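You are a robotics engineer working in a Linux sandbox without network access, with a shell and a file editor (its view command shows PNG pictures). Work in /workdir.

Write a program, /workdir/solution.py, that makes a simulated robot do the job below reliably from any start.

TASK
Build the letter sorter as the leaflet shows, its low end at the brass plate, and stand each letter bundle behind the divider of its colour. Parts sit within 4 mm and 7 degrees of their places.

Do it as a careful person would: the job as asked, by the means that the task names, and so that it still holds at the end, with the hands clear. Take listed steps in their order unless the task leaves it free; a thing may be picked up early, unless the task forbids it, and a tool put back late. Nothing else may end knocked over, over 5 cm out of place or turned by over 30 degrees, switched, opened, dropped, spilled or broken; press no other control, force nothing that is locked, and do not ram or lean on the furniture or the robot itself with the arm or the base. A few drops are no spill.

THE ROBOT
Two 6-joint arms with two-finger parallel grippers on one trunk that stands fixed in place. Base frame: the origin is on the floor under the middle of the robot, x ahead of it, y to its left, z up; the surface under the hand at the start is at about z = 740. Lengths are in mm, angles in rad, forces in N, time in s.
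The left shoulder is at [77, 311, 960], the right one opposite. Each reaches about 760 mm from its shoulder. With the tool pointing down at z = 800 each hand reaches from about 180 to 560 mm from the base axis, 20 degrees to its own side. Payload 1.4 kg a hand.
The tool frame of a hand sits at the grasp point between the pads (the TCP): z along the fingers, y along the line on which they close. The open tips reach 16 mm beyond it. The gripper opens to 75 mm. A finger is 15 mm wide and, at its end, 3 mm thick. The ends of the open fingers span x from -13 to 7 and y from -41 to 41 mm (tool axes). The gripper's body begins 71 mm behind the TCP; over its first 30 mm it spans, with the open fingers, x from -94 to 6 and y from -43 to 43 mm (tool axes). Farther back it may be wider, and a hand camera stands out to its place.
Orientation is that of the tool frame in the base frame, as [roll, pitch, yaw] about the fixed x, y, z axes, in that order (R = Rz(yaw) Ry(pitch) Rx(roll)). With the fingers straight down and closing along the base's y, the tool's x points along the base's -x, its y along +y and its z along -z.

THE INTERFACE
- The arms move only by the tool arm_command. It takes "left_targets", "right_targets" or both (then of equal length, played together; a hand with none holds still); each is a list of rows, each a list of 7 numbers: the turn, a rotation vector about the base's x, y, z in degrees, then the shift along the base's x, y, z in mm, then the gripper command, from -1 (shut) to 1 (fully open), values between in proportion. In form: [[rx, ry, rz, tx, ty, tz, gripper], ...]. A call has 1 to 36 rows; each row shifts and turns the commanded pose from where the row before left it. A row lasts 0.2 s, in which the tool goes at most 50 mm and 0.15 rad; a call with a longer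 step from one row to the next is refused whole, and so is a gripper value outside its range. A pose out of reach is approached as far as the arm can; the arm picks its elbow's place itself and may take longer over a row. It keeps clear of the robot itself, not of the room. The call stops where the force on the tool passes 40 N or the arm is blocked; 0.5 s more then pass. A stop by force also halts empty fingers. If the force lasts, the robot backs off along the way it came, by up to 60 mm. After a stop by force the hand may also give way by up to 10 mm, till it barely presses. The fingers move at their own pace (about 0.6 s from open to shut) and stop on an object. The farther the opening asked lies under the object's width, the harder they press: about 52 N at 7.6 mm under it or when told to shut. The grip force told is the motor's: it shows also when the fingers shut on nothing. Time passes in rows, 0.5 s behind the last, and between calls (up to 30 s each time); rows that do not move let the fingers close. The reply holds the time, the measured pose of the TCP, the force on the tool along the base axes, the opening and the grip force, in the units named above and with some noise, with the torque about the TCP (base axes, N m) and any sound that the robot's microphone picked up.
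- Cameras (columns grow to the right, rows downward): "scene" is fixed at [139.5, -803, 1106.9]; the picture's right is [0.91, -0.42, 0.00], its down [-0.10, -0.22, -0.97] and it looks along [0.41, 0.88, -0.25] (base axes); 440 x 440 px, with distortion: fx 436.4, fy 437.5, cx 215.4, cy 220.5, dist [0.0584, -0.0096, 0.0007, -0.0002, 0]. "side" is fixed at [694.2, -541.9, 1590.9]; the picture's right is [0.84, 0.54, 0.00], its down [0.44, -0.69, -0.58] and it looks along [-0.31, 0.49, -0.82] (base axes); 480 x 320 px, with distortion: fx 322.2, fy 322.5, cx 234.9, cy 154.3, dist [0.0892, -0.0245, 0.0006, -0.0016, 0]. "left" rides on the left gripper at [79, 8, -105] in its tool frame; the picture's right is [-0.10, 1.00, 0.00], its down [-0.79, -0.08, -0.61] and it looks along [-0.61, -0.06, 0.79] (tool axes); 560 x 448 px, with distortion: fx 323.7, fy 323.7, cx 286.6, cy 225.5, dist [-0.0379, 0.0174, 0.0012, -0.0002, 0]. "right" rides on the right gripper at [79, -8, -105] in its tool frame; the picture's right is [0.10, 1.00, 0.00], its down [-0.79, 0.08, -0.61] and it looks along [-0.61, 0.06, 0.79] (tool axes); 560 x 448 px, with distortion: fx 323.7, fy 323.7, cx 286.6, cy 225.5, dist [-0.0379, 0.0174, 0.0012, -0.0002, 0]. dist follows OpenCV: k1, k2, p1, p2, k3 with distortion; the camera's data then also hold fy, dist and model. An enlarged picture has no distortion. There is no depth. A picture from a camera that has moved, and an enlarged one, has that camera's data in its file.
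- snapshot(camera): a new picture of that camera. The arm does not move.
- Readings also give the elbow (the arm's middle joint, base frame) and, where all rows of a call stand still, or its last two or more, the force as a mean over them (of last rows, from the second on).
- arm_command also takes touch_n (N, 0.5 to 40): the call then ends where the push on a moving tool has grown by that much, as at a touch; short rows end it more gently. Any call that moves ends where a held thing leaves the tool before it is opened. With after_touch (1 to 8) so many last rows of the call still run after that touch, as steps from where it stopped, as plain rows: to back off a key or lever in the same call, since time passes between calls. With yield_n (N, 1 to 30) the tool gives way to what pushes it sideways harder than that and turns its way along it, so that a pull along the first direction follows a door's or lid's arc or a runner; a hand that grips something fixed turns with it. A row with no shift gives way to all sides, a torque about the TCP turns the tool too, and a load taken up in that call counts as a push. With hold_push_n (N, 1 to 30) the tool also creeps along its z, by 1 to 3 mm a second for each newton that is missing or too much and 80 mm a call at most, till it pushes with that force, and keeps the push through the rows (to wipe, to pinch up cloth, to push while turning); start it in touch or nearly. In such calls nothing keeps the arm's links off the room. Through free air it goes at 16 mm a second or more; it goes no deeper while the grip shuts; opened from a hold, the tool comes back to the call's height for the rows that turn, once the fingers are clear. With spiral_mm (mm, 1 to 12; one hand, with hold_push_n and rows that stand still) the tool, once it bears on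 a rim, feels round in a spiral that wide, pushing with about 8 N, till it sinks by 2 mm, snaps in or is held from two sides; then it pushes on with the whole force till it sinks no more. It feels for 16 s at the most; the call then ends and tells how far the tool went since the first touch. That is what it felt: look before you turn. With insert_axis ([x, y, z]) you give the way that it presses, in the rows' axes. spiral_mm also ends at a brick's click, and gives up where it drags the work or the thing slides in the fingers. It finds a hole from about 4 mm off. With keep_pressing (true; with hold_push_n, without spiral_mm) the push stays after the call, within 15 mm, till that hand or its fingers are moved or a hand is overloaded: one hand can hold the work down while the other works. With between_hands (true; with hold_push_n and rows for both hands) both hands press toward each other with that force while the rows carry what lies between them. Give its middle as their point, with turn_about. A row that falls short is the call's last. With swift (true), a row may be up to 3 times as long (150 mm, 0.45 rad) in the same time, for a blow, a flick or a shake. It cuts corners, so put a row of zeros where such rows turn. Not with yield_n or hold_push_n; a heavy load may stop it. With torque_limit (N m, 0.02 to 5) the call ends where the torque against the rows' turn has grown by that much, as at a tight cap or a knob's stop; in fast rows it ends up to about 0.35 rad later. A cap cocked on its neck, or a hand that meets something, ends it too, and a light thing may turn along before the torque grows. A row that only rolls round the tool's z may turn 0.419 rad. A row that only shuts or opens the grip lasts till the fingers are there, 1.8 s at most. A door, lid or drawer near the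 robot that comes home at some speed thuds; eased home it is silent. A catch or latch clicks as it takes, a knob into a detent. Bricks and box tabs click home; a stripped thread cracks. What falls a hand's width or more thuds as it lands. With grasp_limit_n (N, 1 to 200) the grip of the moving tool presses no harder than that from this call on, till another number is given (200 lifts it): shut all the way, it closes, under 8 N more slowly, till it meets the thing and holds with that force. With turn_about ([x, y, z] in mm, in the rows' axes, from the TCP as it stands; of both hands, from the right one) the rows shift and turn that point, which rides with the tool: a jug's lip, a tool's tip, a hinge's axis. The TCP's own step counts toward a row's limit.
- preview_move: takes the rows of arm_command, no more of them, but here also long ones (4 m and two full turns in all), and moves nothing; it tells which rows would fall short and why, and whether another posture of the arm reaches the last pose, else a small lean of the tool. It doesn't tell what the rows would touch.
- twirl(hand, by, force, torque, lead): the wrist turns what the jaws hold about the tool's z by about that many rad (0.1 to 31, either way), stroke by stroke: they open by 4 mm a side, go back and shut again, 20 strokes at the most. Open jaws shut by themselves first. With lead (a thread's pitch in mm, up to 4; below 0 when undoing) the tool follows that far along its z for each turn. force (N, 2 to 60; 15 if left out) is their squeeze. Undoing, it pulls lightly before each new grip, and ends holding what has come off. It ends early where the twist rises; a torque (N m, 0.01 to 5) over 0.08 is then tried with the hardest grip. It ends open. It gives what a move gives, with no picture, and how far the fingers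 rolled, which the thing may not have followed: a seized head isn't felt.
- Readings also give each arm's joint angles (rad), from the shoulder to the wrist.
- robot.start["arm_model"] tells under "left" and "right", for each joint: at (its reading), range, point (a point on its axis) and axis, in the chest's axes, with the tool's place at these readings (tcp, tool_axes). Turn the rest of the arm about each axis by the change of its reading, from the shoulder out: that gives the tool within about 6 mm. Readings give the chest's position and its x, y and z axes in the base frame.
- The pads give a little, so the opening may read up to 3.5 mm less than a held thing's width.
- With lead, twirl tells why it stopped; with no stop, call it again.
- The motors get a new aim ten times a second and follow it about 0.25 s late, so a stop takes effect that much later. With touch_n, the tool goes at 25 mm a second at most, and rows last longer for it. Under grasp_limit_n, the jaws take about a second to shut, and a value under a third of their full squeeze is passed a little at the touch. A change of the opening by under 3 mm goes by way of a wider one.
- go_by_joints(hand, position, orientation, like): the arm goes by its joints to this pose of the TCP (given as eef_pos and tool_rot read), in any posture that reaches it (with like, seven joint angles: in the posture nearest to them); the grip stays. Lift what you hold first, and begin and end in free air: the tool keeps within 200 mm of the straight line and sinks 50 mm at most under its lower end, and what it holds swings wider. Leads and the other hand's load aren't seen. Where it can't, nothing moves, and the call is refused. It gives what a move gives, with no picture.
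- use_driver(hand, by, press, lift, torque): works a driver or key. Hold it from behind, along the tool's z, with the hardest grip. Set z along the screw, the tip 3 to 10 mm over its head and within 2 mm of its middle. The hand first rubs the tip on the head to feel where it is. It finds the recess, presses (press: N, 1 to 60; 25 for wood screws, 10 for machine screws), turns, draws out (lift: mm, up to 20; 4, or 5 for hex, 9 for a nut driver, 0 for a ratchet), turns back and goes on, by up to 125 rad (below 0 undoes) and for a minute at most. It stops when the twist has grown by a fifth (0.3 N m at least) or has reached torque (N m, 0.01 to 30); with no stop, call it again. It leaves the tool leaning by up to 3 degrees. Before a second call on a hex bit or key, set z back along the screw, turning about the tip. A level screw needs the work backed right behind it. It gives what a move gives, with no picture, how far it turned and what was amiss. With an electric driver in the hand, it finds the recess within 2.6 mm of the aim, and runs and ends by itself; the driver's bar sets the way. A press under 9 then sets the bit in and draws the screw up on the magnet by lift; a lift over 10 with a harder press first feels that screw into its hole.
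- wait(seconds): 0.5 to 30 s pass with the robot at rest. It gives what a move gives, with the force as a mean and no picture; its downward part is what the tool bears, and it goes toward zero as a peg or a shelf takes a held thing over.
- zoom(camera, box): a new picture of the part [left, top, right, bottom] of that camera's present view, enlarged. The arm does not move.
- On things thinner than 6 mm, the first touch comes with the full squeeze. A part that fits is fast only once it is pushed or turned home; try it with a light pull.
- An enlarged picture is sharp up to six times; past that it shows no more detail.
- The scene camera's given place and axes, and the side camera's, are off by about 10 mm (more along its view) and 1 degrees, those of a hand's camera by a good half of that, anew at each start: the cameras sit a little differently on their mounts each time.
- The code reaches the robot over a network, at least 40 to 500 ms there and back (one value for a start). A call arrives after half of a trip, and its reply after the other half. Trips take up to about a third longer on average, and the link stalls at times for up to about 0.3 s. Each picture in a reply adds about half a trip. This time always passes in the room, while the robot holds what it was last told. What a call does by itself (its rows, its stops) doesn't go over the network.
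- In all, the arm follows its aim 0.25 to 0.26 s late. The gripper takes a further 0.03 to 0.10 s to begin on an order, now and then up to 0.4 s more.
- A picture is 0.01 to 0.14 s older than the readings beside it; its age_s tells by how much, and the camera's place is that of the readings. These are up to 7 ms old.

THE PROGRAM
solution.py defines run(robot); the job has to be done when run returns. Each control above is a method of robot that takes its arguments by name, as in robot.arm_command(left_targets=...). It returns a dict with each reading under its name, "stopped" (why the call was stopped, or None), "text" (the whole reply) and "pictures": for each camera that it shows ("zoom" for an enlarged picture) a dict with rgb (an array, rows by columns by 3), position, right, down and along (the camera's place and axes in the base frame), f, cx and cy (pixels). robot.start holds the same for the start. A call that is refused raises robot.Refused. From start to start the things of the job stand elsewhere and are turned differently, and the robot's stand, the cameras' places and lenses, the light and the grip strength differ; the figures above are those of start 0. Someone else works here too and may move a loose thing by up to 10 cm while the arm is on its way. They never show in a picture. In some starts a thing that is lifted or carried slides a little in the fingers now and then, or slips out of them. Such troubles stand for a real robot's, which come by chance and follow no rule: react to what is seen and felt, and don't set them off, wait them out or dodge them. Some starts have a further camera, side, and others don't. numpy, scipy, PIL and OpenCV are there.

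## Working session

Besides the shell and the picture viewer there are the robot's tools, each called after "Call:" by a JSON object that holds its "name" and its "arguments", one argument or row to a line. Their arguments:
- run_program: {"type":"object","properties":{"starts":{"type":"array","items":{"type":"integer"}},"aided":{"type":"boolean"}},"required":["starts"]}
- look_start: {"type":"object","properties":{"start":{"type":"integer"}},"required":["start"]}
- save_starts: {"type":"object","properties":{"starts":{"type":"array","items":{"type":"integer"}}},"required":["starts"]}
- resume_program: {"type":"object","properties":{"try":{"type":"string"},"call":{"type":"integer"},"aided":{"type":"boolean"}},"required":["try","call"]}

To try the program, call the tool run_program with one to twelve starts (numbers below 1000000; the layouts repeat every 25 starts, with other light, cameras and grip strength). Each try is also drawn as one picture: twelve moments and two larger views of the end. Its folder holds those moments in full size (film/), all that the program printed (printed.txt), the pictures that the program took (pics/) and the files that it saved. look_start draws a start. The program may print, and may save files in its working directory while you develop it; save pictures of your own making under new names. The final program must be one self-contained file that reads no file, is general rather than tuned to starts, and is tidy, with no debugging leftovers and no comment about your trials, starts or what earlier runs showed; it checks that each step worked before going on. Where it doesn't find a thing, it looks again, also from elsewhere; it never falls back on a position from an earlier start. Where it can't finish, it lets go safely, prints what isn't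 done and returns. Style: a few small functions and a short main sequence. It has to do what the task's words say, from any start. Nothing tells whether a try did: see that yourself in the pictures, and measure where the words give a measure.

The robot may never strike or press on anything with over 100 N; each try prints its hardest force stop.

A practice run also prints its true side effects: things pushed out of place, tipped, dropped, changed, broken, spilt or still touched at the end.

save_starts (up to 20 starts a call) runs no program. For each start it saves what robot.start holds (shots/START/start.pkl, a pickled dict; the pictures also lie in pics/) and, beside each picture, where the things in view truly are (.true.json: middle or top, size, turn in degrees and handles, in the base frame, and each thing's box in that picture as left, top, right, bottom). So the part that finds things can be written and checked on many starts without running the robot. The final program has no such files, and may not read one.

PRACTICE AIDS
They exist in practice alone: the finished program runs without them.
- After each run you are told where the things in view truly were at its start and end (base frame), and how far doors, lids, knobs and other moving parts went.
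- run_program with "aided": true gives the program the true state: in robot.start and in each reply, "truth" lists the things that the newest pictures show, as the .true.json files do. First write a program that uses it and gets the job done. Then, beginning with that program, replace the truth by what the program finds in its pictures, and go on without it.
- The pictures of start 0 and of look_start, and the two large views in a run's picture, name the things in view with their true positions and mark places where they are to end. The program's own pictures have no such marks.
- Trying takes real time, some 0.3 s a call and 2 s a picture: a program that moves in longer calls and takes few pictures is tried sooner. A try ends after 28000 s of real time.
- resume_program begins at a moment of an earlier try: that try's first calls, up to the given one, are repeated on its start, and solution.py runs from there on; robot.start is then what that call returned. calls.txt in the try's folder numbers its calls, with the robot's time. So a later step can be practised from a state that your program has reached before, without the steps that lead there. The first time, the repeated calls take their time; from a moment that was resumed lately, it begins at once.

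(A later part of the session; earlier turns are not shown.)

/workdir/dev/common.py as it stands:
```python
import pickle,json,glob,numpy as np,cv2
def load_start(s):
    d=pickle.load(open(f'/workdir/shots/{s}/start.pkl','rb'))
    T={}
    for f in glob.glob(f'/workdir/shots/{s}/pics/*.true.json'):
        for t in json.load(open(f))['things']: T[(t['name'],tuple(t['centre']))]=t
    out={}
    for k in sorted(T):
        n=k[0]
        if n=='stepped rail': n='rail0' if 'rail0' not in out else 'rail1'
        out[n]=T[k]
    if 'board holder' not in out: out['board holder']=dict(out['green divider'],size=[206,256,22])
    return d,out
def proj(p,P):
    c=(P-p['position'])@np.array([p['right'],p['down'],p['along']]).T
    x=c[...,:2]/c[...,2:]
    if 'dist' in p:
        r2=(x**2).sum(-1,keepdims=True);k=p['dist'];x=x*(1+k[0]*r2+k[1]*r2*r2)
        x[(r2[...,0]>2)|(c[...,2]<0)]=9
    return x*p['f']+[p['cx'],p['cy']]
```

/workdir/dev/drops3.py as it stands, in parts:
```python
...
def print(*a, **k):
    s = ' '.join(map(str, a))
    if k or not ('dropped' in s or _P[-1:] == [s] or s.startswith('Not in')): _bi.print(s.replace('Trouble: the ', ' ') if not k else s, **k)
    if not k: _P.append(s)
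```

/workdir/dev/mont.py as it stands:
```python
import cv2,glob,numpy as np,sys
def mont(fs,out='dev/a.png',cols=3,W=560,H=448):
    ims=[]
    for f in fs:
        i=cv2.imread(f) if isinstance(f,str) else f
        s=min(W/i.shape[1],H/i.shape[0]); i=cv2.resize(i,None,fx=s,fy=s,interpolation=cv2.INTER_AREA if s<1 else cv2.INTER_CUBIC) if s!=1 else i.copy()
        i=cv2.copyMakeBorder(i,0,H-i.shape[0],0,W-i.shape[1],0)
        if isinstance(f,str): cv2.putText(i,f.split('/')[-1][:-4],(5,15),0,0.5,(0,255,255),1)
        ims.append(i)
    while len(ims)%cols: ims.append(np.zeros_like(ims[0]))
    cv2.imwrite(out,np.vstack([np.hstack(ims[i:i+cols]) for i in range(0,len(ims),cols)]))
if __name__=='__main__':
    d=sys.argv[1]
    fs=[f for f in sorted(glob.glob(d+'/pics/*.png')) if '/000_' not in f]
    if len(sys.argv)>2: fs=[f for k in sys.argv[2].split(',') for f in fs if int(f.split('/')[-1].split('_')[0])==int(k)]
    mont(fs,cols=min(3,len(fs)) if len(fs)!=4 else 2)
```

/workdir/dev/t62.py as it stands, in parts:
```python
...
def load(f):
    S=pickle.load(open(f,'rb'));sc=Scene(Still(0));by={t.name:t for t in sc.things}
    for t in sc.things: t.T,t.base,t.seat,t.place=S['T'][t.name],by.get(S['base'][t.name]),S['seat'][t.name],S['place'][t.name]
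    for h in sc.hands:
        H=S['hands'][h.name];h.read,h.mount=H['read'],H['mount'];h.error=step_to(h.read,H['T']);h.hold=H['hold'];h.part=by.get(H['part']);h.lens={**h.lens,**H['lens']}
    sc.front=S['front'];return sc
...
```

View /tmp/o.jpg

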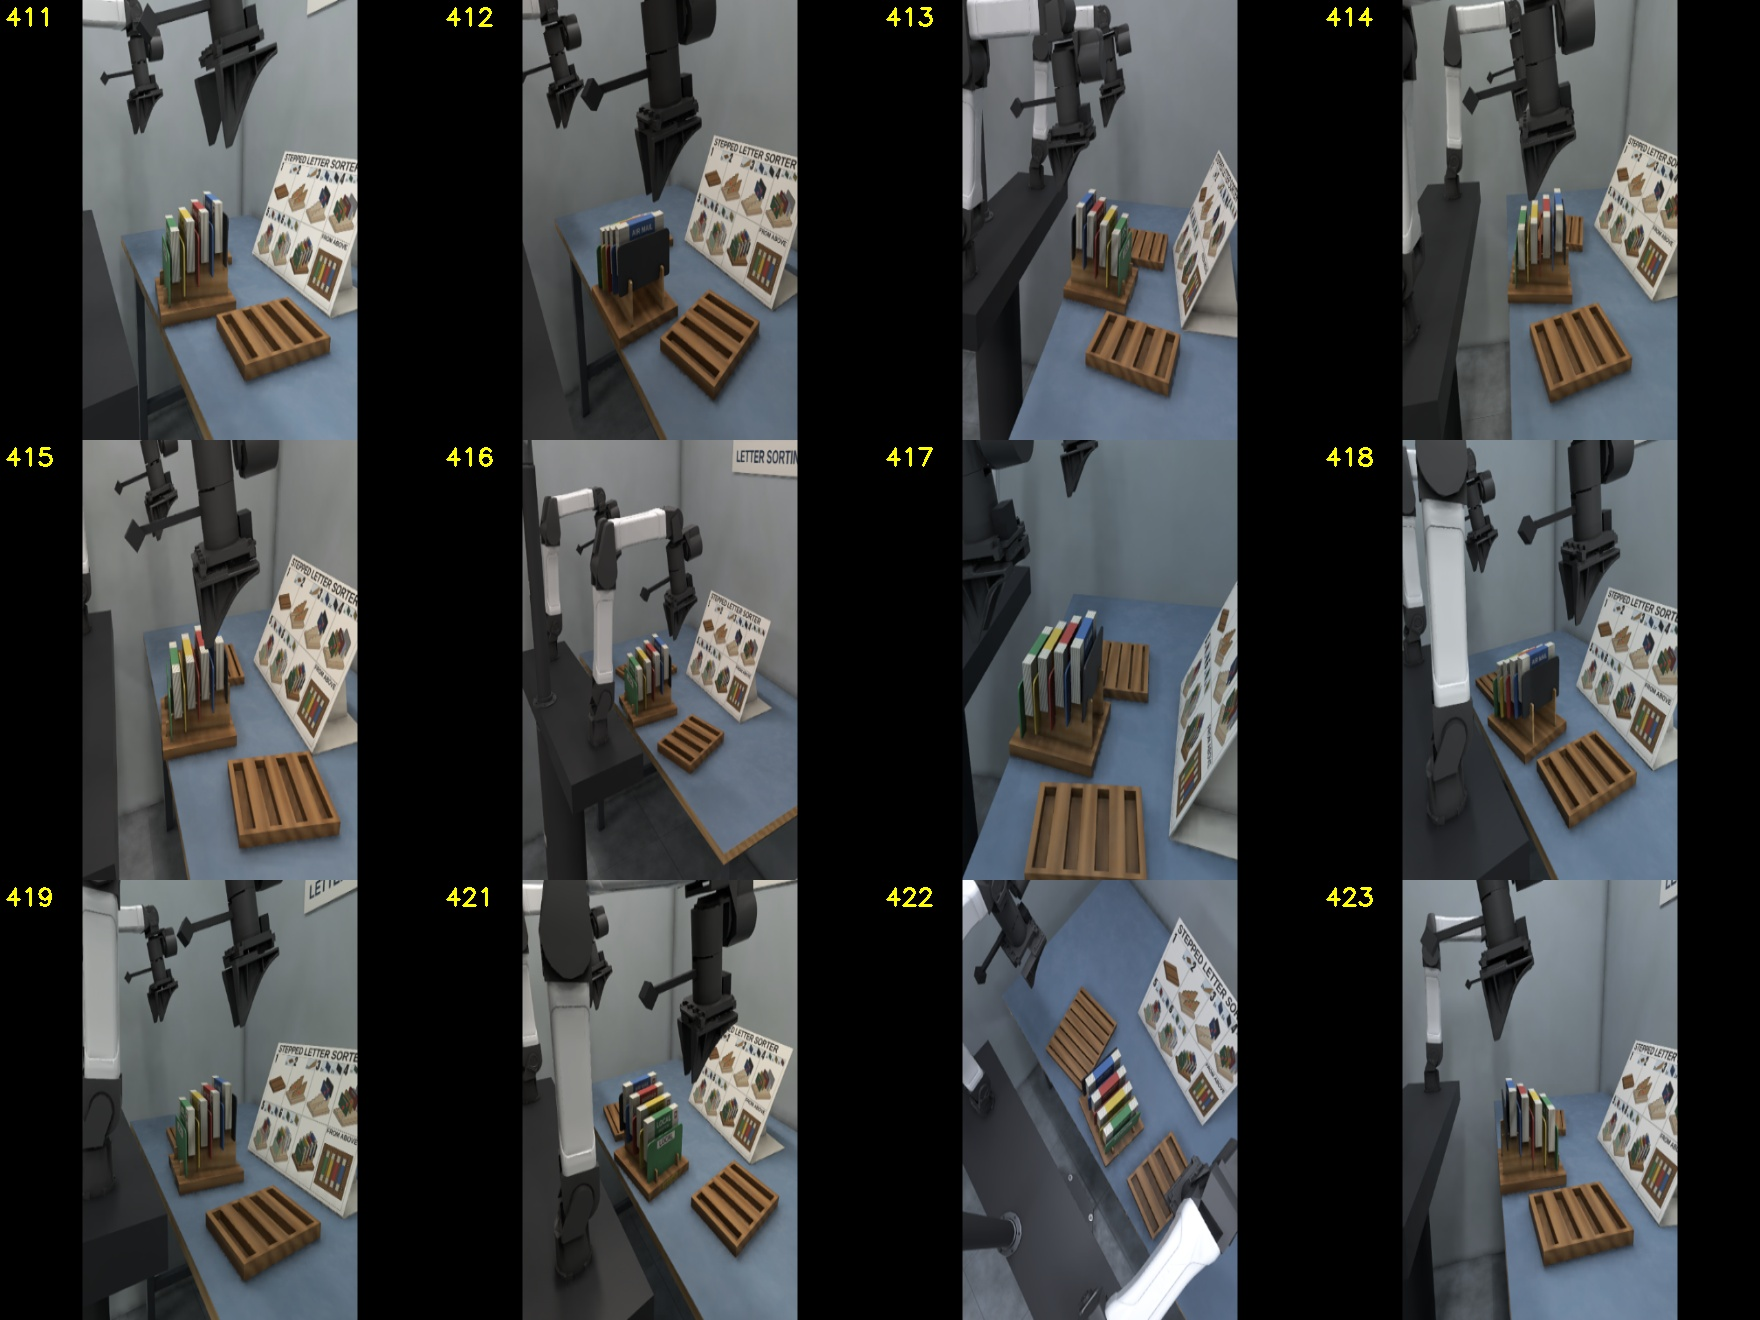

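```bash
cd /workdir/runs/057_start417; ls pics | grep -c png; ls pics | head -8; cat ../../dev/sheet.py; python3 - <<'E'
import json,glob
for f in sorted(glob.glob('pics/*.json')):
    d=json.load(open(f)); p=d.get('position')
    n=int(f.split('/')[1][:3])
    if n>150: print(n,[round(v) for v in p],end='; ')
E
```

```text
241
000_left.json
000_left.png
000_right.json
000_right.png
000_scene.json
000_scene.png
000_side.json
000_side.png
import cv2,numpy as np,sys
cols=int(sys.argv[1]); a=[]
for n in sys.argv[2:]:
    im=cv2.imread([f for f in __import__('glob').glob('%03d_zoom.*'%int(n)) if 'json' not in f][0]); im=cv2.resize(im,(560,448))[::-1,::-1].copy(); cv2.putText(im,n,(5,20),0,.7,(0,255,255),2); a.append(im)
while len(a)%cols: a.append(0*a[0])
cv2.imwrite('/tmp/o.jpg',np.vstack([np.hstack(a[i:i+cols]) for i in range(0,len(a),cols)]))
152 [125, -399, 1017]; 153 [334, -102, 879]; 157 [125, -399, 1017]; 160 [413, 189, 1035]; 163 [402, 212, 1001]; 165 [405, 212, 1001]; 169 [218, -281, 1016]; 172 [218, -281, 1016]; 173 [473, -42, 1072]; 175 [218, -281, 1016]; 176 [469, -37, 1087]; 178 [218, -281, 1016]; 179 [471, -35, 1069]; 181 [218, -281, 1016]; 182 [471, -33, 1025]; 186 [218, -281, 1016]; 189 [381, 361, 1033]; 192 [390, 354, 943]; 194 [388, 352, 942]; 198 [188, -281, 1017]; 200 [187, -281, 1017]; 201 [462, 117, 1078]; 204 [187, -281, 1017]; 205 [469, 106, 1008]; 207 [187, -281, 1017]; 208 [470, 103, 989]; 210 [187, -281, 1017]; 211 [470, 102, 942]; 214 [187, -281, 1017]; 218 [504, 297, 1049]; 220 [500, 298, 960]; 224 [155, -341, 1059]; 227 [155, -341, 1059]; 228 [408, 66, 1092]; 230 [155, -341, 1059]; 231 [421, 54, 1011]; 233 [155, -341, 1059]; 234 [423, 51, 1009]; 236 [155, -341, 1059]; 237 [421, 51, 990]; 239 [155, -341, 1059]; 240 [420, 51, 944]; 244 [155, -341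, 1059]; 247 [465, 252, 1063]; 249 [462, 259, 974]; 253 [156, -368, 1020]; 256 [156, -368, 1020]; 257 [320, 40, 1105]; 259 [156, -368, 1020]; 260 [333, 22, 999]; 262 [156, -368, 1020]; 263 [333, 24, 976]; 265 [156, -368, 1020]; 266 [334, 22, 930]; 269 [156, -368, 1020]; 272 [350, 251, 1062]; 274 [349, 252, 970]; 287 [382, 251, 909]; 292 [374, 255, 979]; 295 [381, 252, 1065]; 297 [382, 251, 973]; 302 [156, -400, 1017]; 304 [156, -400, 1017]; 305 [352, 42, 1104]; 307 [156, -400, 1017]; 308 [374, 14, 1010]; 310 [156, -400, 1017]; 311 [377, 12, 1006]; 313 [156, -400, 1017]; 314 [377, 12, 1006]; 316 [156, -400, 1017]; 317 [376, 12, 1006]; 320 [156, -400, 1017]; 321 [373, 14, 1006]; 323 [156, -400, 1017]; 324 [367, 24, 994]; 326 [156, -400, 1017]; 327 [369, 21, 991]; 329 [156, -400, 1017]; 330 [373, 16, 987]; 332 [156, -400, 1017]; 333 [374, 16, 942]; 336 [156, -400, 1017]; 340 [392, -220, 1060]; 342 [387, -223, 969]; 348 [358, -224, 925]; 353 [350, -224, 978]; 357 [562, -337, 1058]; 359 [590, -339, 960]; 361 [590, -343, 958]; 365 [166, 226, 1015]; 367 [166, 226, 1015]; 368 [394, -126, 1110]; 370 [166, 226, 1015]; 371 [424, -135, 1081]; 373 [166, 226, 1015]; 374 [424, -135, 1080]; 377 [166, 226, 1015]; 378 [434, -130, 1011]; 380 [166, 226, 1015]; 381 [434, -129, 1013]; 383 [166, 226, 1015]; 384 [433, -129, 998]; 387 [166, 226, 1015]; 390 [420, -168, 1042]; 393 [411, -144, 940]; 395 [411, -140, 937]; 403 [476, -440, 1047]; 405 [486, -439, 941]; 410 [257, 195, 1032]; 412 [257, 195, 1032]; 413 [456, -219, 1098]; 415 [257, 195, 1032]; 416 [464, -212, 1078]; 418 [257, 195, 1032]; 419 [463, -212, 1009]; 421 [257, 195, 1032]; 422 [464, -213, 1009]; 425 [257, 195, 1032]; 426 [464, -214, 995]; 429 [256, 195, 1032]; 432 [516, -359, 1094]; 434 [529, -356, 974]; 438 [196, 312, 1033]; 440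 [196, 312, 1033]; 441 [324, -151, 1146]; 444 [196, 312, 1033]; 445 [351, -122, 1070]; 447 [196, 312, 1033]; 448 [352, -120, 1008]; 450 [196, 312, 1033]; 451 [352, -120, 993]; 454 [196, 312, 1033]; 458 [365, -226, 1092]; 460 [363, -223, 971]; 472 [396, -222, 927]; 477 [391, -223, 980]; 481 [445, -375, 1089]; 483 [451, -367, 973]; 487 [195, 286, 1028]; 489 [194, 286, 1028]; 490 [352, -161, 1147]; 492 [194, 286, 1028]; 493 [382, -131, 1085]; 495 [194, 286, 1027]; 496 [382, -132, 1083]; 499 [194, 286, 1027]; 500 [390, -127, 1016]; 502 [194, 286, 1027]; 503 [390, -128, 1002]; 506 [194, 286, 1027]; 509 [193, 195, 1028]; 510 [193, 195, 1028]; 513 [223, -241, 1018]; 514 [223, -241, 1018]; 518 [401, -166, 1096]; 520 [418, -165, 1060]; 529 [412, -171, 1090]; 531 [425, -168, 1060]; 533 [423, -167, 1056]; 535 [421, -167, 1058]; 543 [414, -171, 1091]; 545 [427, -168, 1061]; 547 [424, -168, 1057]; 556 [416, -172, 1090]; 559 [293, -3, 1083]; 560 [293, -3, 1083]; 562 [348, -245, 1058]; 564 [146, -149, 1039]; 567 [505, -195, 1047]; 570 [431, -183, 1025]; 572 [432, -161, 997]; 574 [431, -162, 994]; 578 [426, -144, 1140]; 580 [194, 225, 1032]; 582 [194, 225, 1031]; 583 [385, -51, 1157]; 585 [194, 225, 1031]; 586 [411, -22, 1095]; 588 [194, 225, 1031]; 589 [411, -21, 1094]; 591 [194, 225, 1031]; 592 [411, -21, 1028]; 594 [194, 225, 1031]; 595 [413, -21, 1014]; 598 [194, 225, 1031]; 602 [194, 195, 1030]; 603 [194, 195, 1030]; 
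```

```bash
cd /workdir; cat src/f_plan.py
```

```text
# ---------------------------------------------------------------- choosing grips and places

AMPLE = 20  # mm of reach in hand beyond which more is of no use
NEAREST = 315  # a place nearer to the robot than this leaves the other hand no room to watch it from a slant
OVERHANG = {'plinth': 10, 'holder': 60}  # how far a corner may be slid past the table's edge; a holder is taken back later


def grips_on(thing):
    """Tool poses in a thing's frame, and their awkwardness. The plinth is held by the strip beside a groove."""
    if thing.kind == 'plinth':
        spots = [pose((side * 77.6, along, 28), 90 * Z) for side in (-1, 1) for along in (-65, 0, 65)]
    elif thing.kind == 'rail':
        spots = [pose((x + 20, 0, max(38, top - thing.depth))) for x, top in zip(SLOT_X, STEP_Z[1:])]
    else:
        spots = [pose((x, 0, thing.size[2] - thing.depth)) for x in range(-66, 67, 22) if abs(x) < thing.size[0] / 2 - 12]
    leans = (0,) if thing.kind == 'plinth' else range(-40, 51, 10)
    return columns((spot @ pose(turn=way * Z) @ DOWN @ pose(turn=-lean * Y), abs(lean) / 8 + norm(spot[:2, 3]) / 25)
                   for spot in spots for way in (0, 180) for lean in leans)


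def room_for_hand(tools, opening, solids):
    """Whether the hand touches none of the solids, at each of the tool poses."""
    points = np.concatenate([apply(T, shape.samples[::2, :3]) for shape, T in solids])
    points, hand = points[points[:, 2] > TABLE + 30], hand_shape(opening, bulky=True)
    return np.array([clearance(points[norm(points - T[:3, 3], axis=1) < 170], [(hand, T)]).min(initial=9) > 1.2
                     for T in tools], bool)


def others_then(scene, part):
    """The other parts as solids, as they stand when it is the part's turn. One that leans in its slot will give way."""
    index = scene.parts.index(part)
    built = [(other.shape, scene.plinth.T @ other.place) for other in scene.parts[:index]]
    return built + [(other.shape, other.upright()) for other in scene.parts[index + 1:]]


def room_on_plinth(scene, part, grips):
    """The poses that a part may have on the plinth, and for each of them which of the grips can put it there."""
    places = np.array([part.place] + [part.place @ pose(turn=180 * Z)] * (part.kind != 'rail'))
    solids = others_then(scene, part) + solids_of([scene.plinth])
    fits = np.tile((abs(grips[:, 1, 1]) > .9) & (grips[:, 2, 2] < -.4) & (grips[:, 2, 3] > 30), (len(places), 1))
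    for place, some in zip(places, fits):
        some[some] = room_for_hand(scene.plinth.T @ place @ grips[some], part.release, solids)
    return places, fits


def ways_to_put(scene, part):
    """The grips on a part that leave room at both ends, the poses on the plinth that they lead to, their cost."""
    (grips, cost), T = grips_on(part), part.upright()
    free = room_for_hand(T @ grips, part.wide, [(part.shape, T)])
    free[free] = room_for_hand(T @ grips[free], part.opening(), others_then(scene, part))
    places, fits = room_on_plinth(scene, part, grips)
    place, grip = np.nonzero(fits & free)
    if not len(grip):
        raise Trouble(f'there is no room to grip the {part.name}')
    return grips[grip], places[place], cost[grip]


def spare_reach(hand, *tools):
    """The least reach in hand at the tool poses and a little above them; a lack of it counts threefold."""
    margins = [hand.reach(shifted(T, up * Z)) for T in tools for up in (0, 40)]
    least = np.min(np.broadcast_arrays(*margins), axis=0)
    return np.minimum(least, AMPLE) + 2 * np.minimum(least, 0)


def home_of(holder):
    """As a solid, the core of the place where a holder stood. It has to stay free for the holder's return."""
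    core, corner = Shape(), (holder.size / 2 - 32) * (1, 1, 0)
    core.box(-corner, corner + 20 * Z)
    return core, stepped(holder.T, -holder.dragged)


def can_slide(scene, base, step):
    """Whether a base stays on the table and off the others when it is slid by the step."""
    rim = base.shape.samples[::3, :3] * (1, 1, 0) + 10 * Z
    others = solids_of(other for other in scene.bases if other is not base)
    others += [home_of(holder) for holder in scene.holders if holder is not base]
    path = np.array([apply(stepped(base.T, step * share), rim) for share in np.linspace(0, 1, 8)])
    gaps, limit = clearance(path, others).min(1), scene.front - OVERHANG[base.kind]
    return path[-1, :, 0].min() > min(limit, path[0, :, 0].min()) and gaps.min() >= min(7, gaps[0] - 1)


def best_slide(scene, base, turns, xs, merit):
    """The slide of a base that is worth the most, by the merit of the changes of pose; None if it best stays."""
    steps = np.array([(0, 0, turn, x, y, 0) for turn in turns for x in xs for y in range(-45, 46, 15)])
    steps = steps[[not step.any() or can_slide(scene, base, step) for step in steps]]
    changes = np.array([stepped(base.T, step) @ inv(base.T) for step in steps])
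    effort = norm(steps * (0, 0, 5, 1, 2, 0), axis=1)
    best = np.argmin(effort / 25 + 8 * (effort > 0) - merit(changes[:, None]))
    return steps[best] if effort[best] else None


def plinth_slide(scene):
    """The slide that brings the places of all parts that are still to be put in into reach."""
    def merit(changes):
        total = sum(spare_reach(hand, changes[:, 0] @ scene.plinth.T @ hand.part.place @ inv(hand.hold))
                    for hand in scene.hands if hand.part)
        for part in scene.parts:
            if part.base in scene.holders:
                grips, places, cost = ways_to_put(scene, part)
                drawn_near = shifted(part.T, -X * max(0, part.T[0, 3] - 480))
                reach = spare_reach(scene.hand_for(part), drawn_near @ grips, changes @ scene.plinth.T @ places @ grips)
                total += (reach - cost / 4).max(1) + np.minimum(0, (changes @ scene.plinth.T @ part.place)[:, 0, 0, 3] - NEAREST)
        return total / len(scene.group(scene.plinth))
    return best_slide(scene, scene.plinth, range(-30, 31, 10), range(-220, 61, 10), merit)


def holder_slide(scene, part):
    """The slide of its holder that brings a part into reach; for the last part, that takes the holder back."""
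    hand, holder, (grips, places, cost) = scene.hand_for(part), part.base, ways_to_put(scene, part)

    def reach(changes):
        past_edge = np.array([scene.front - apply(change @ holder.T, holder.corners)[:, 0].min() for change in changes[:, 0]])
        merits = spare_reach(hand, changes @ part.T @ grips) + spare_reach(hand, scene.plinth.T @ places @ grips) - cost / 4
        return merits.max(1) - np.maximum(0, past_edge - 20)

    def nearness(changes):
        astray = holder.dragged + [step_to(holder.T, change @ holder.T) for change in changes[:, 0]]
        return -norm(astray[:, 2:5], axis=1) - 100 * (abs(astray[:, 2]) > 20)

    if scene.group(holder) != [holder, part]:
        return best_slide(scene, holder, [0], range(-220, 221, 10), reach)
    if norm(holder.dragged[2:5]) > 25:
        return best_slide(scene, holder, [0, -10, 10], range(-220, 221, 10), nearness)


def best_way(scene, part):
    """The grip on a part, and the pose on the plinth that it then gets."""
    hand, (grips, places, cost) = scene.hand_for(part), ways_to_put(scene, part)
    reach = .6 * spare_reach(hand, part.T @ grips) + spare_reach(hand, scene.plinth.T @ places @ grips)
    best = np.argmax(reach - scene.shuffled(cost, 2))
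    return grips[best], places[best]


def best_handle(scene, base, step):
    """The hand, the thing and the grip by which a base is slid: its nearest part, or else the bare plinth itself."""
    thing = min(scene.group(base)[1:] or [base], key=lambda part: part.T[0, 3] + 1000 * (part.kind == 'bundle'))
    grips, cost = grips_on(thing)
    start, end = thing.T @ grips, stepped(base.T, step) @ inv(base.T) @ thing.T @ grips
    bystanders = [base] + [part for part in scene.parts if part.base is not base]
    for tools, things in ((start, scene.parts), (end, bystanders)):
        cost += 100 * ~room_for_hand(tools, thing.opening() + 4, solids_of(things))
    hands, cost = scene.hands if base is scene.plinth else [scene.hand_for(thing)], scene.shuffled(cost, 2)
    merits = np.array([spare_reach(hand, start, end) - cost - abs(start[:, 1, 3] - hand.shoulder[1]) / 100
                       - 1000 * bool(hand.part) for hand in hands])
    which, best = np.unravel_index(merits.argmax(), merits.shape)
    return hands[which], thing, grips[best]


def lookout(hand, scene, place, tool):
    """A pose from which the hand's camera sees a part at its place at a slant, well away from the tool that holds it."""
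    target = apply(place, 50 * Z)
    eyes = np.mgrid[120:461:30, 220:491:30, 1020:1101:40].reshape(3, -1).T * (1, hand.side, 1)
    poses = np.array([hand.aimed(eye, target) for eye in eyes])
    slant = np.degrees(np.arccos(abs(unit((eyes - target)[:, :2]) @ place[:2, 1])))
    room = [norm((apply(T, HAND_CORNERS)[:, None] - apply(tool, HAND_CORNERS))[..., :2], axis=-1).min() for T in poses]
    cost = abs(slant - 45) + norm(eyes - target, axis=1) / 8 + norm(poses[:, :3, 3] - hand.T[:3, 3], axis=1) / 30
    cost += np.interp(room, (0, 100, 140), (1000, 30, 0)) + np.interp(squareness(eyes, place), (0, .27), (300, 0))
    cost += 20 * np.maximum(0, 10 - hand.reach(poses))
    return poses[np.argmin(scene.shuffled(cost, 30))]
```

```bash
cd /workdir/runs/057_start417/pics; python3 ../../../dev/sheet.py 3 387 390 395 410 429 454 506 510 514; cp /tmp/o.jpg /tmp/o1.jpg; python3 ../../../dev/sheet.py 3 518 520 529 535 547 556 562 574 603
```

```text
(no output)
```

View /tmp/o1.jpg

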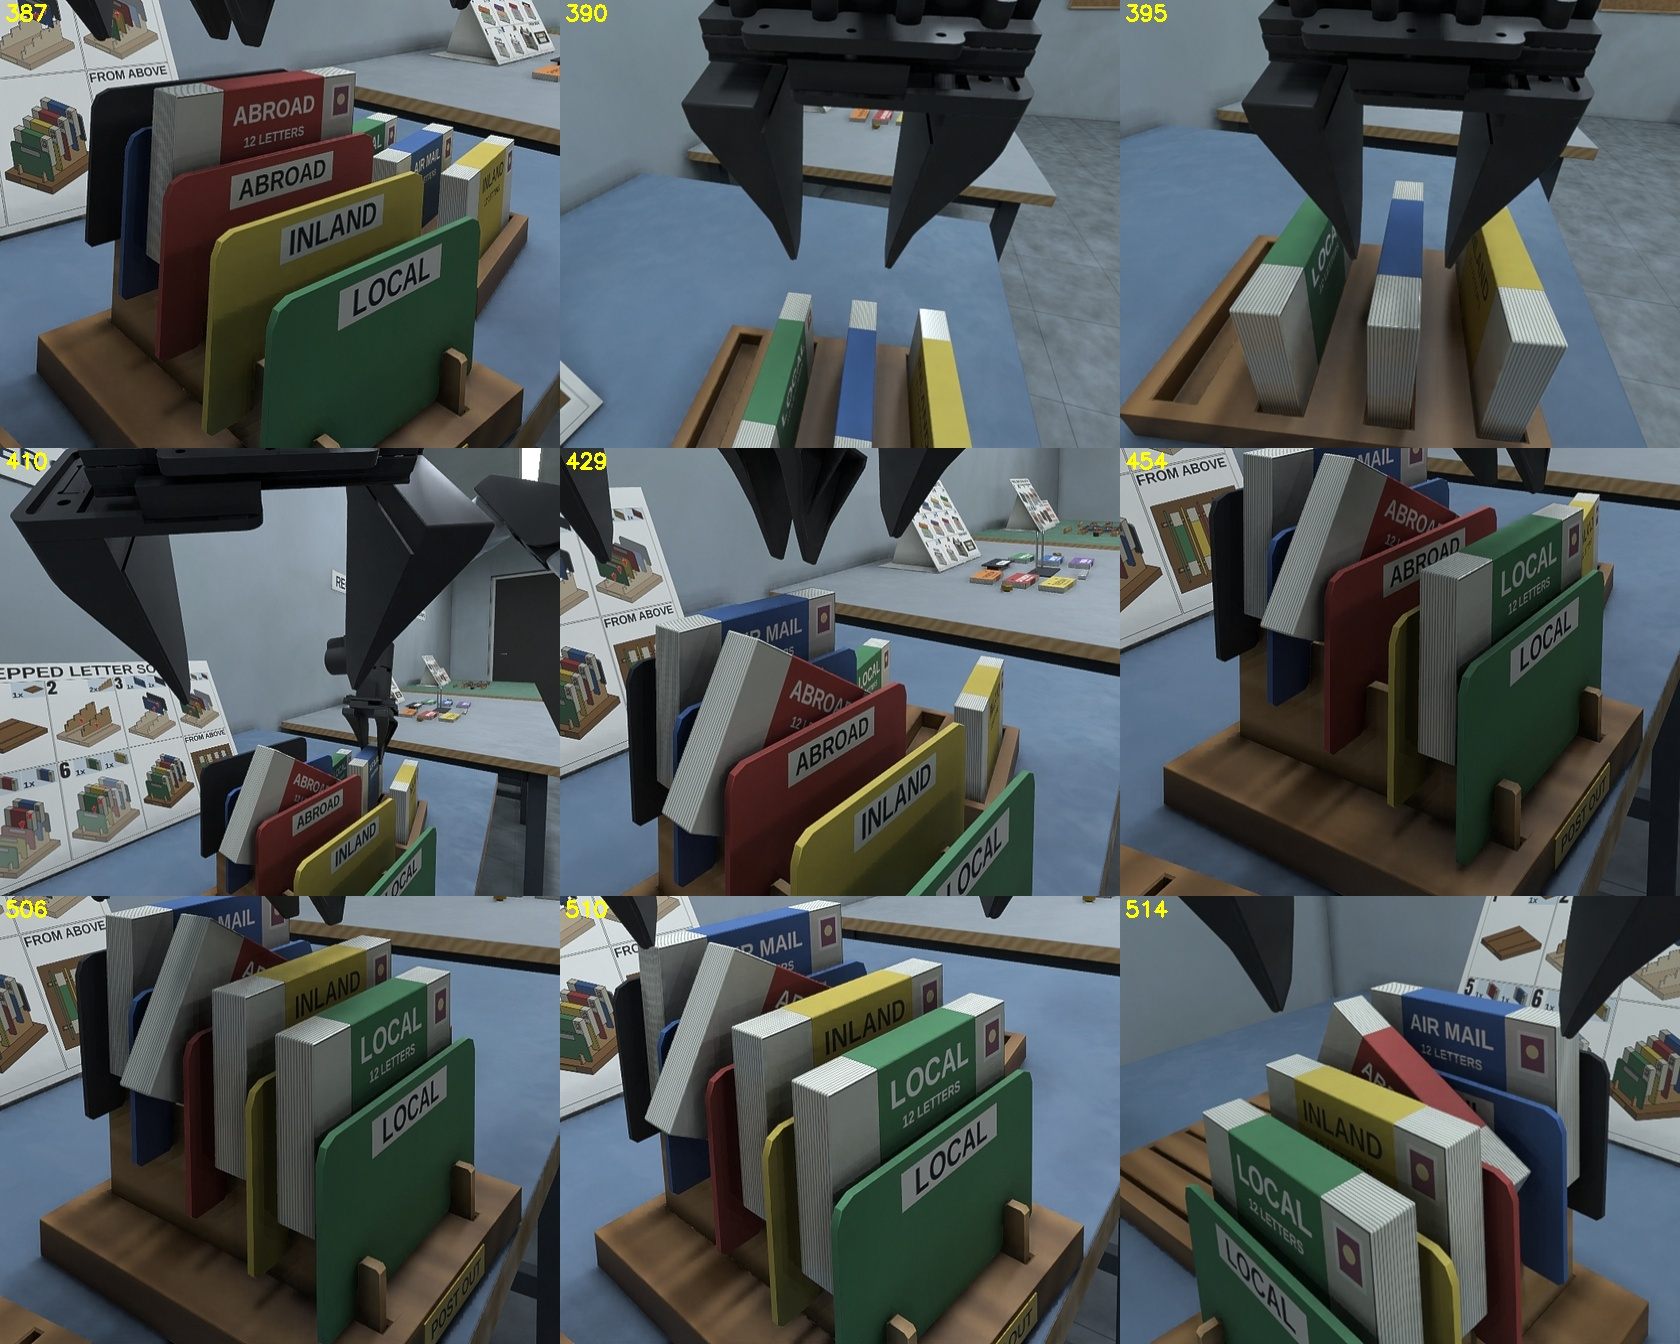

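View /tmp/o.jpg

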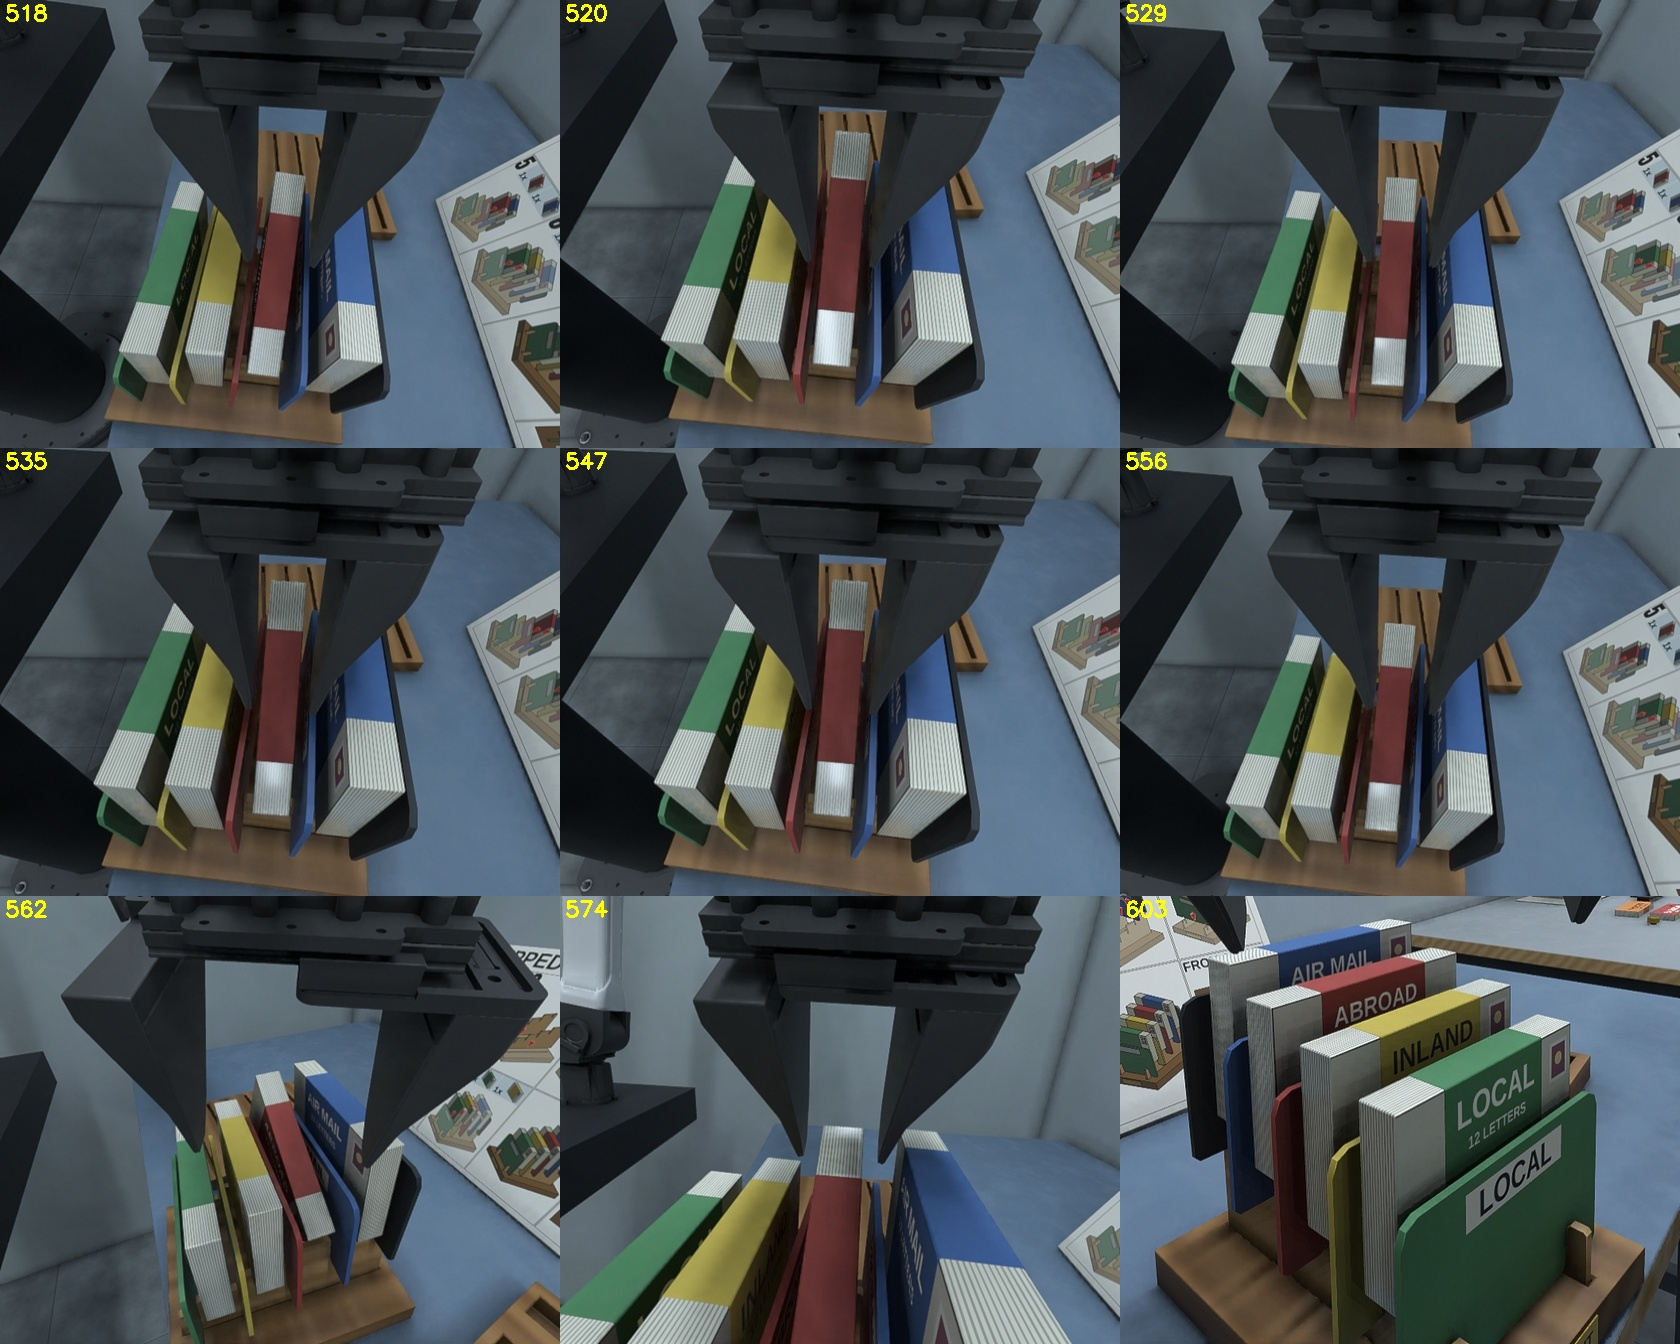

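```bash
cd /workdir; grep -n -A28 "^def hand_shape" src/a_geom.py; grep -n -A45 "^class Shape" src/a_geom.py; grep -n -A14 "^def clearance" src/*.py; python3 - <<'E'
import json
for n in (390,393,395,403,405):
    d=json.load(open(f'runs/057_start417/pics/{n}_zoom.json')); print(n,{k:d[k] for k in('position','right','down','along')})
E
cat dev/t62.py | head -40
```

```text
198:def hand_shape(opening, bulky=False):
199-    """Fingers, body and wrist in the tool frame; if bulky, with the camera on its bracket and some room round the wrist."""
200-    shape = Shape()
201-    for sign in (-1, 1):
202-        for tip, root, back, thick in ((16, 7, -14, 3.6), (7, 0, -19, 5), (0, -14, -29, 8), (-14, -22, -35, 10.5),
203-                                       (-22, -30, -41, 13.5), (-30, -36, -46, 16), (-36, -58, -70, 25)):
204-            shape.box((back, sign * (opening / 2 - 1), root), (9, sign * (opening / 2 + thick), tip))
205-    shape.box((-94, -50, -101), (6, 50, -58))
206-    shape.box((-78, -34, -275), (-10, 34, -101))
207-    if bulky:
208-        shape.box((10, -25, -125), (100, 25, -88))
209-        shape.box((-103, -59, -275), (15, 59, -150))
210-    return shape
211-
212-
213-def finger_outlines():
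214-    """The outlines of the open fingers as their hand's camera sees them, in the tool frame."""
215-    shape, toward = Shape(), unit(X - Z)
216-    outline = np.array([(8, 57.5, -46.5), (8, 44.1, -14.5), (8, 41.5, .5), (8, 38.5, 14.5), (8, 37.5, 14.5),
217-                        (-5.5, 37.5, 14.5), (-21.1, 37.5, -5.5), (-34.6, 37.5, -26.5)])
218-    for line in (outline[::-1], outline * (1, -1, 1)):
219-        for p, q in zip(line, line[1:]):
220-            shape.edge(p, q, toward, -toward, 'finger')
221-    return shape
222-
223-
224-def first_hit(eye, points, solids):
225-    """The share of the way from the eye to each point at which one of the solids, a list of (shape, pose), is met."""
226-    first = np.full(len(points), np.inf)
84:class Shape:
85-    """A solid as boxes (to hide or hit things), coloured spots (to find it) and edge samples (to fit it).
86-
87-    A spot is a point, its normal and its stuff. A sample is a point, a direction, the normals and the stuffs of its
88-    faces a and b, whether it shows between them, and its length. Seen from outside, a lies left of the direction.
89-    """
90-
91-    def __init__(self):
92-        self.boxes, self.spots, self.samples = np.zeros((0, 2, 3)), np.zeros((0, 7)), np.zeros((0, 16))
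93-
94-    def points(self):
95-        """Points along its edges, and the corners and middles of its boxes."""
96-        shares = np.indices((3, 3, 3)).reshape(3, -1).T / 2
97-        return np.r_[self.samples[::2, :3], (self.boxes[:, :1] * (1 - shares) + self.boxes[:, 1:] * shares).reshape(-1, 3)]
98-
99-    def box(self, low, high, stuff=None):
100-        low, high = np.sort([low, high], axis=0)
101-        self.boxes = np.r_[self.boxes, [[low, high]]]
102-        for normal in (X, -X, Y, -Y, Z) if stuff else ():
103-            self.patch(np.where(normal > 0, high, low), np.where(normal < 0, low, high), normal, stuff)
104-
105-    def patch(self, low, high, normal, stuff, pitch=18):
106-        counts = np.round(np.subtract(high, low) / pitch).astype(int) + np.equal(low, high)
107-        points = low + np.subtract(high, low) * (np.indices(counts).reshape(3, -1).T + .5) / np.maximum(counts, 1)
108-        self.spots = np.r_[self.spots, np.c_[points, np.tile([*normal, STUFF.index(stuff)], (len(points), 1))]]
109-
110-    def edge(self, p, q, a, b, stuff, other=None, crease=True, pitch=4):
111-        """An edge between faces with the normals a and b; with other, a border of paint on one face."""
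112-        p, q = np.array(p, float), np.array(q, float)
113-        if np.cross(a, b) @ (q - p) < -1e-6:
114-            p, q = q, p
115-        count = max(2, round(norm(q - p) / pitch))
116-        rest = np.r_[unit(q - p), a, b, STUFF.index(stuff), STUFF.index(other or stuff), crease, min(4, norm(q - p) / count)]
117-        points = p + np.outer((np.arange(count) + .5) / count, q - p)
118-        self.samples = np.r_[self.samples, np.c_[points, np.tile(rest, (count, 1))]]
119-
120-    def prism(self, outline, half, stuff):
121-        """A board of thickness 2 * half with an anticlockwise outline in x and z."""
122-        points = np.array([(x, 0, z) for x, z in outline], float)
123-        sides = np.roll(points, -1, axis=0) - points
124-        normals = unit(np.cross(Y, sides))
125-        for i, (p, side, out) in enumerate(zip(points, sides, normals)):
126-            if norm(side) > 7:
127-                for sign in (-1, 1):
128-                    self.edge(p + sign * half * Y, p + side + sign * half * Y, out, sign * Y, stuff)
129-            if np.cross(sides[i - 1], side) @ Y < 0:
src/a_geom.py:241:def clearance(points, solids):
src/a_geom.py-242-    """The distance of each point from the solids, below zero inside."""
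src/a_geom.py-243-    gap = np.inf
src/a_geom.py-244-    for shape, T in solids:
src/a_geom.py-245-        local = apply(inv(T), points)[..., None, :]
src/a_geom.py-246-        outside = np.maximum(shape.boxes[:, 0] - local, local - shape.boxes[:, 1])
src/a_geom.py-247-        gap = np.minimum(gap, (norm(np.maximum(outside, 0), axis=-1) + np.minimum(outside.max(-1), 0)).min(-1))
src/a_geom.py-248-    return gap
390 {'position': [419.6, -168.3, 1041.9], 'right': [0.9417, 0.3363, -0.002], 'down': [0.1829, -0.5072, 0.8422], 'along': [0.2823, -0.7935, -0.5391]}
393 {'position': [410.8, -144.1, 940.2], 'right': [0.9577, 0.286, -0.0321], 'down': [0.1799, -0.508, 0.8424], 'along': [0.2247, -0.8125, -0.538]}
395 {'position': [410.6, -139.6, 937.1], 'right': [0.9575, 0.2866, -0.0328], 'down': [0.1796, -0.5033, 0.8453], 'along': [0.2257, -0.8153, -0.5333]}
403 {'position': [475.8, -439.9, 1046.8], 'right': [-0.9473, -0.2916, -0.1321], 'down': [-0.2677, 0.4949, 0.8267], 'along': [-0.1758, 0.8186, -0.547]}
405 {'position': [486.1, -438.6, 941.3], 'right': [-0.9539, -0.291, -0.0745], 'down': [-0.222, 0.516, 0.8274], 'along': [-0.2023, 0.8057, -0.5567]}
from vt import *
import glob
def load(f):
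    S=pickle.load(open(f,'rb'));sc=Scene(Still(0));by={t.name:t for t in sc.things}
    for t in sc.things: t.T,t.base,t.seat,t.place=S['T'][t.name],by.get(S['base'][t.name]),S['seat'][t.name],S['place'][t.name]
    for h in sc.hands:
        H=S['hands'][h.name];h.read,h.mount=H['read'],H['mount'];h.error=step_to(h.read,H['T']);h.hold=H['hold'];h.part=by.get(H['part']);h.lens={**h.lens,**H['lens']}
    sc.front=S['front'];return sc
def first(d,name):
    for f in sorted(glob.glob('/workdir/runs/'+d+'/st_*_w.pkl')):
        if any(h['part']==name for h in pickle.load(open(f,'rb'))['hands'].values()): return load(f)
if __name__=='__main__':
  np.set_printoptions(precision=0,suppress=True,linewidth=220)
  for d in ('049_start9','050_start10'):
    sc=first(d,'green divider');c,hand=sc.hands;place=sc.plinth.T@c.part.place;tool=place@inv(c.hold)
    print(d,place[:3,3],tool[:3,3],10*tool[:3,0],10*tool[:3,2],apply(tool,HAND_CORNERS)[:,:2].ravel())
    target = apply(place, 50 * Z)
    for z in (990,1020,1100):
      print('z',z,list(range(30,481,30)))
      for y in range(190,491,60):
        o=[]
        for x in range(30,481,30):
            e=np.array([x,-y,z]);T=hand.aimed(e,target)
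            room=norm((apply(T, HAND_CORNERS)[:, None] - apply(tool, HAND_CORNERS))[..., :2], axis=-1).min()
            a=np.degrees(np.arcsin(-unit(e-target)@sc.plinth.T[:3,1]))
            o.append('%3d/%3d'%(a,room) if hand.reach(T)>5 else '   .   ')
        print(y,' '.join(o))
```

```bash
cd /workdir/dev; cat vt.py | head -50; grep -l "plinth_slide" *.py | tr '\n' ' '; echo; cat t63.py | head -60; nproc
```

```text
import sys,time,os; sys.path.insert(0,'/workdir/dev')
from common import load_start,json,glob,pickle
from mont import mont
for f in sorted(glob.glob('/workdir/src/[a-z]_*.py')): exec(compile(open(f).read() if 'a_geom' in f else open(f).read(),f,'exec'))
np.set_printoptions(precision=2,suppress=True,linewidth=160,legacy='1.25')
def heading(T): return bearing(T[:, 0])
def load_pic(f):
    p=json.load(open(f.replace('.png','.json')));p['rgb']=cv2.imread(f)[...,::-1]
    return p
def true_poses(s):
    d,T=load_start(s%25)
    return [on_table(*T[n]['centre'][:2],T[n]['yaw']) for n in ('board holder','letter holder','sorter plinth')]
def overlay(view,things,solids,k=2):
    im=cv2.resize(np.clip(view.rgb[...,::-1],0,255).astype(np.uint8),None,fx=k,fy=k,interpolation=cv2.INTER_CUBIC)
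    for t in things:
        s=visible_edges(view,t.shape,t.T,[(o.shape,o.T) for o in solids])
        if not len(s): continue
        off,st,g,w=edge_candidates(view,s,4)
        ok=((abs(off)<1.3)&(st>.15)).any(1)
        for u,o in zip((view.project(s[:,:3])+.5)*k-.5,ok): cv2.circle(im,tuple(np.round(u*4).astype(int)),4,(0,255,0) if o else (255,0,255),-1,8,2)
    return im
class Still:
    def __init__(s,st,f=None): s.start,_=load_start(st%25);s.f=f
    def zoom(s,camera,box): return dict(pictures=dict(zoom=load_pic(s.f)))
def rundir(d):
    return d if os.path.isdir(d) else sorted(glob.glob('/workdir/runs/*_start%s'%d))[-1]
def pic_of(d,n):
    z=[int(l.split()[0]) for l in open(d+'/calls.txt') if 'zoom' in l]
    return sorted(glob.glob(d+'/pics/*_zoom.png'),key=lambda f:int(f.split('/')[-1].split('_')[0]))[z.index(n)]
def load_state(d,n,tag=None):
    d=rundir(str(d));f=sorted(glob.glob(d+'/st_%03d_%s.pkl'%(n,tag or '*')))[0];S=pickle.load(open(f,'rb'))
    sc=Scene(Still(int(d.split('start')[-1])));by={t.name:t for t in sc.things}
    for t in sc.things: t.T,t.base,t.seat=S['T'][t.name],by.get(S['base'][t.name]),S['seat'][t.name]
    for h in sc.hands:
        H=S['hands'][h.name];h.read,h.mount,h.balance,h.width,h.hold,h.part=H['read'],H['mount'],H['balance'],H['width'],H['hold'],by.get(H['part'])
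        h.error=step_to(h.read,H['T']);h.shape=hand_shape(h.width)
    views=[]
    Ts=S['views'] if 'views' in S else [S['view']]
    for k,T in zip(range(n-len(Ts)+1,n+1),Ts):
        p=load_pic(pic_of(d,k));h=min(sc.hands,key=lambda h:norm((h.T@h.mount)[:3,3]-T[:3,3]))
        v=View(p,T,h.balance,[(h.shape,inv(h.mount))]);v.hand=h;v.pic=p;views.append(v)
    return sc,views,S,by
def residuals(view,thing,solids,radius=5):
    "per model edge: middle, direction, n, median px offset, px per mm along the local axes"
    s=visible_edges(view,thing.shape,thing.T,[(o.shape,o.T) for o in solids])
    if not len(s): return []
    off,st,g,w=edge_candidates(view,s,radius);loc=apply(inv(thing.T),s[:,:3]);d=s[:,3:6]@thing.T[:3,:3];g=g@thing.T[:3,:3]
    foot=loc-(loc*d).sum(1,keepdims=True)*d;key=np.round(np.c_[foot,d*10],1)+0.;out=[]
    for k in np.unique(key,axis=0):
        m=(key==k).all(1)&(st[:,0]>.1)
dbg.py solution_025.py solution_044.py solution_052.py solution_054.py solution_057.py t10.py t67.py 
from t62 import *
d='/workdir/runs/054_start410/pics/'
ref=first('050_start10','green divider')
def cast_of(n,h):
    p=load_pic(d+'%03d_zoom.png'%n);view=View(p,camera_pose(p))
    rgb = view.colours(view.project(np.mgrid[360:700:8, -500:500:8, TABLE:TABLE + 1][..., 0].T)).reshape(-1, 3);cast=np.ones(3)
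    for _ in range(6): cast = TABLE_COLOUR / np.average(rgb, axis=0, weights=likeness(rgb * cast, 0) ** .3)
    return cast
casts=[cast_of(2,0),cast_of(4,1)]
for n,count in ((255,6),(267,6),(284,7),(316,8),(413,11),(417,11)):
  for start in (0,12):
    sc=Scene(Still(10));p=load_pic(d+'%03d_zoom.png'%n);i=int(p['position'][1]<0);h=sc.hands[i];h.mount=ref.hands[i].mount
    sc.plinth.T=on_table(364,-13,-104)
    for part in sc.parts[:count]: part.base,part.seat=sc.plinth,part.place;part.T=part.upright()
    g=sc.parts[5];g.T=g.T@pose((-start/3,0,start))
    view=View(p,camera_pose(p),casts[i],[(h.shape,inv(h.mount))])
    best_fit([view],sc.group(sc.plinth),sc.things,(view,view.T,LOOSE_VIEW,None),(40,10,4),(90,30,10,4))
    s=lock(h,view,sc,sc.plinth)
    ang=np.degrees(np.arcsin(abs(unit(apply(inv(g.T), view.T[:3, 3]) - g.middle)[1])))
    print(n,start,'angle %.0f share %.2f'%(ang,s),'green %.2f'%g.share,own_step(g.upright(),g.T),in_place(sc,g,4,3.5),[round(t.share,1) for t in sc.parts[:count]])
2
```

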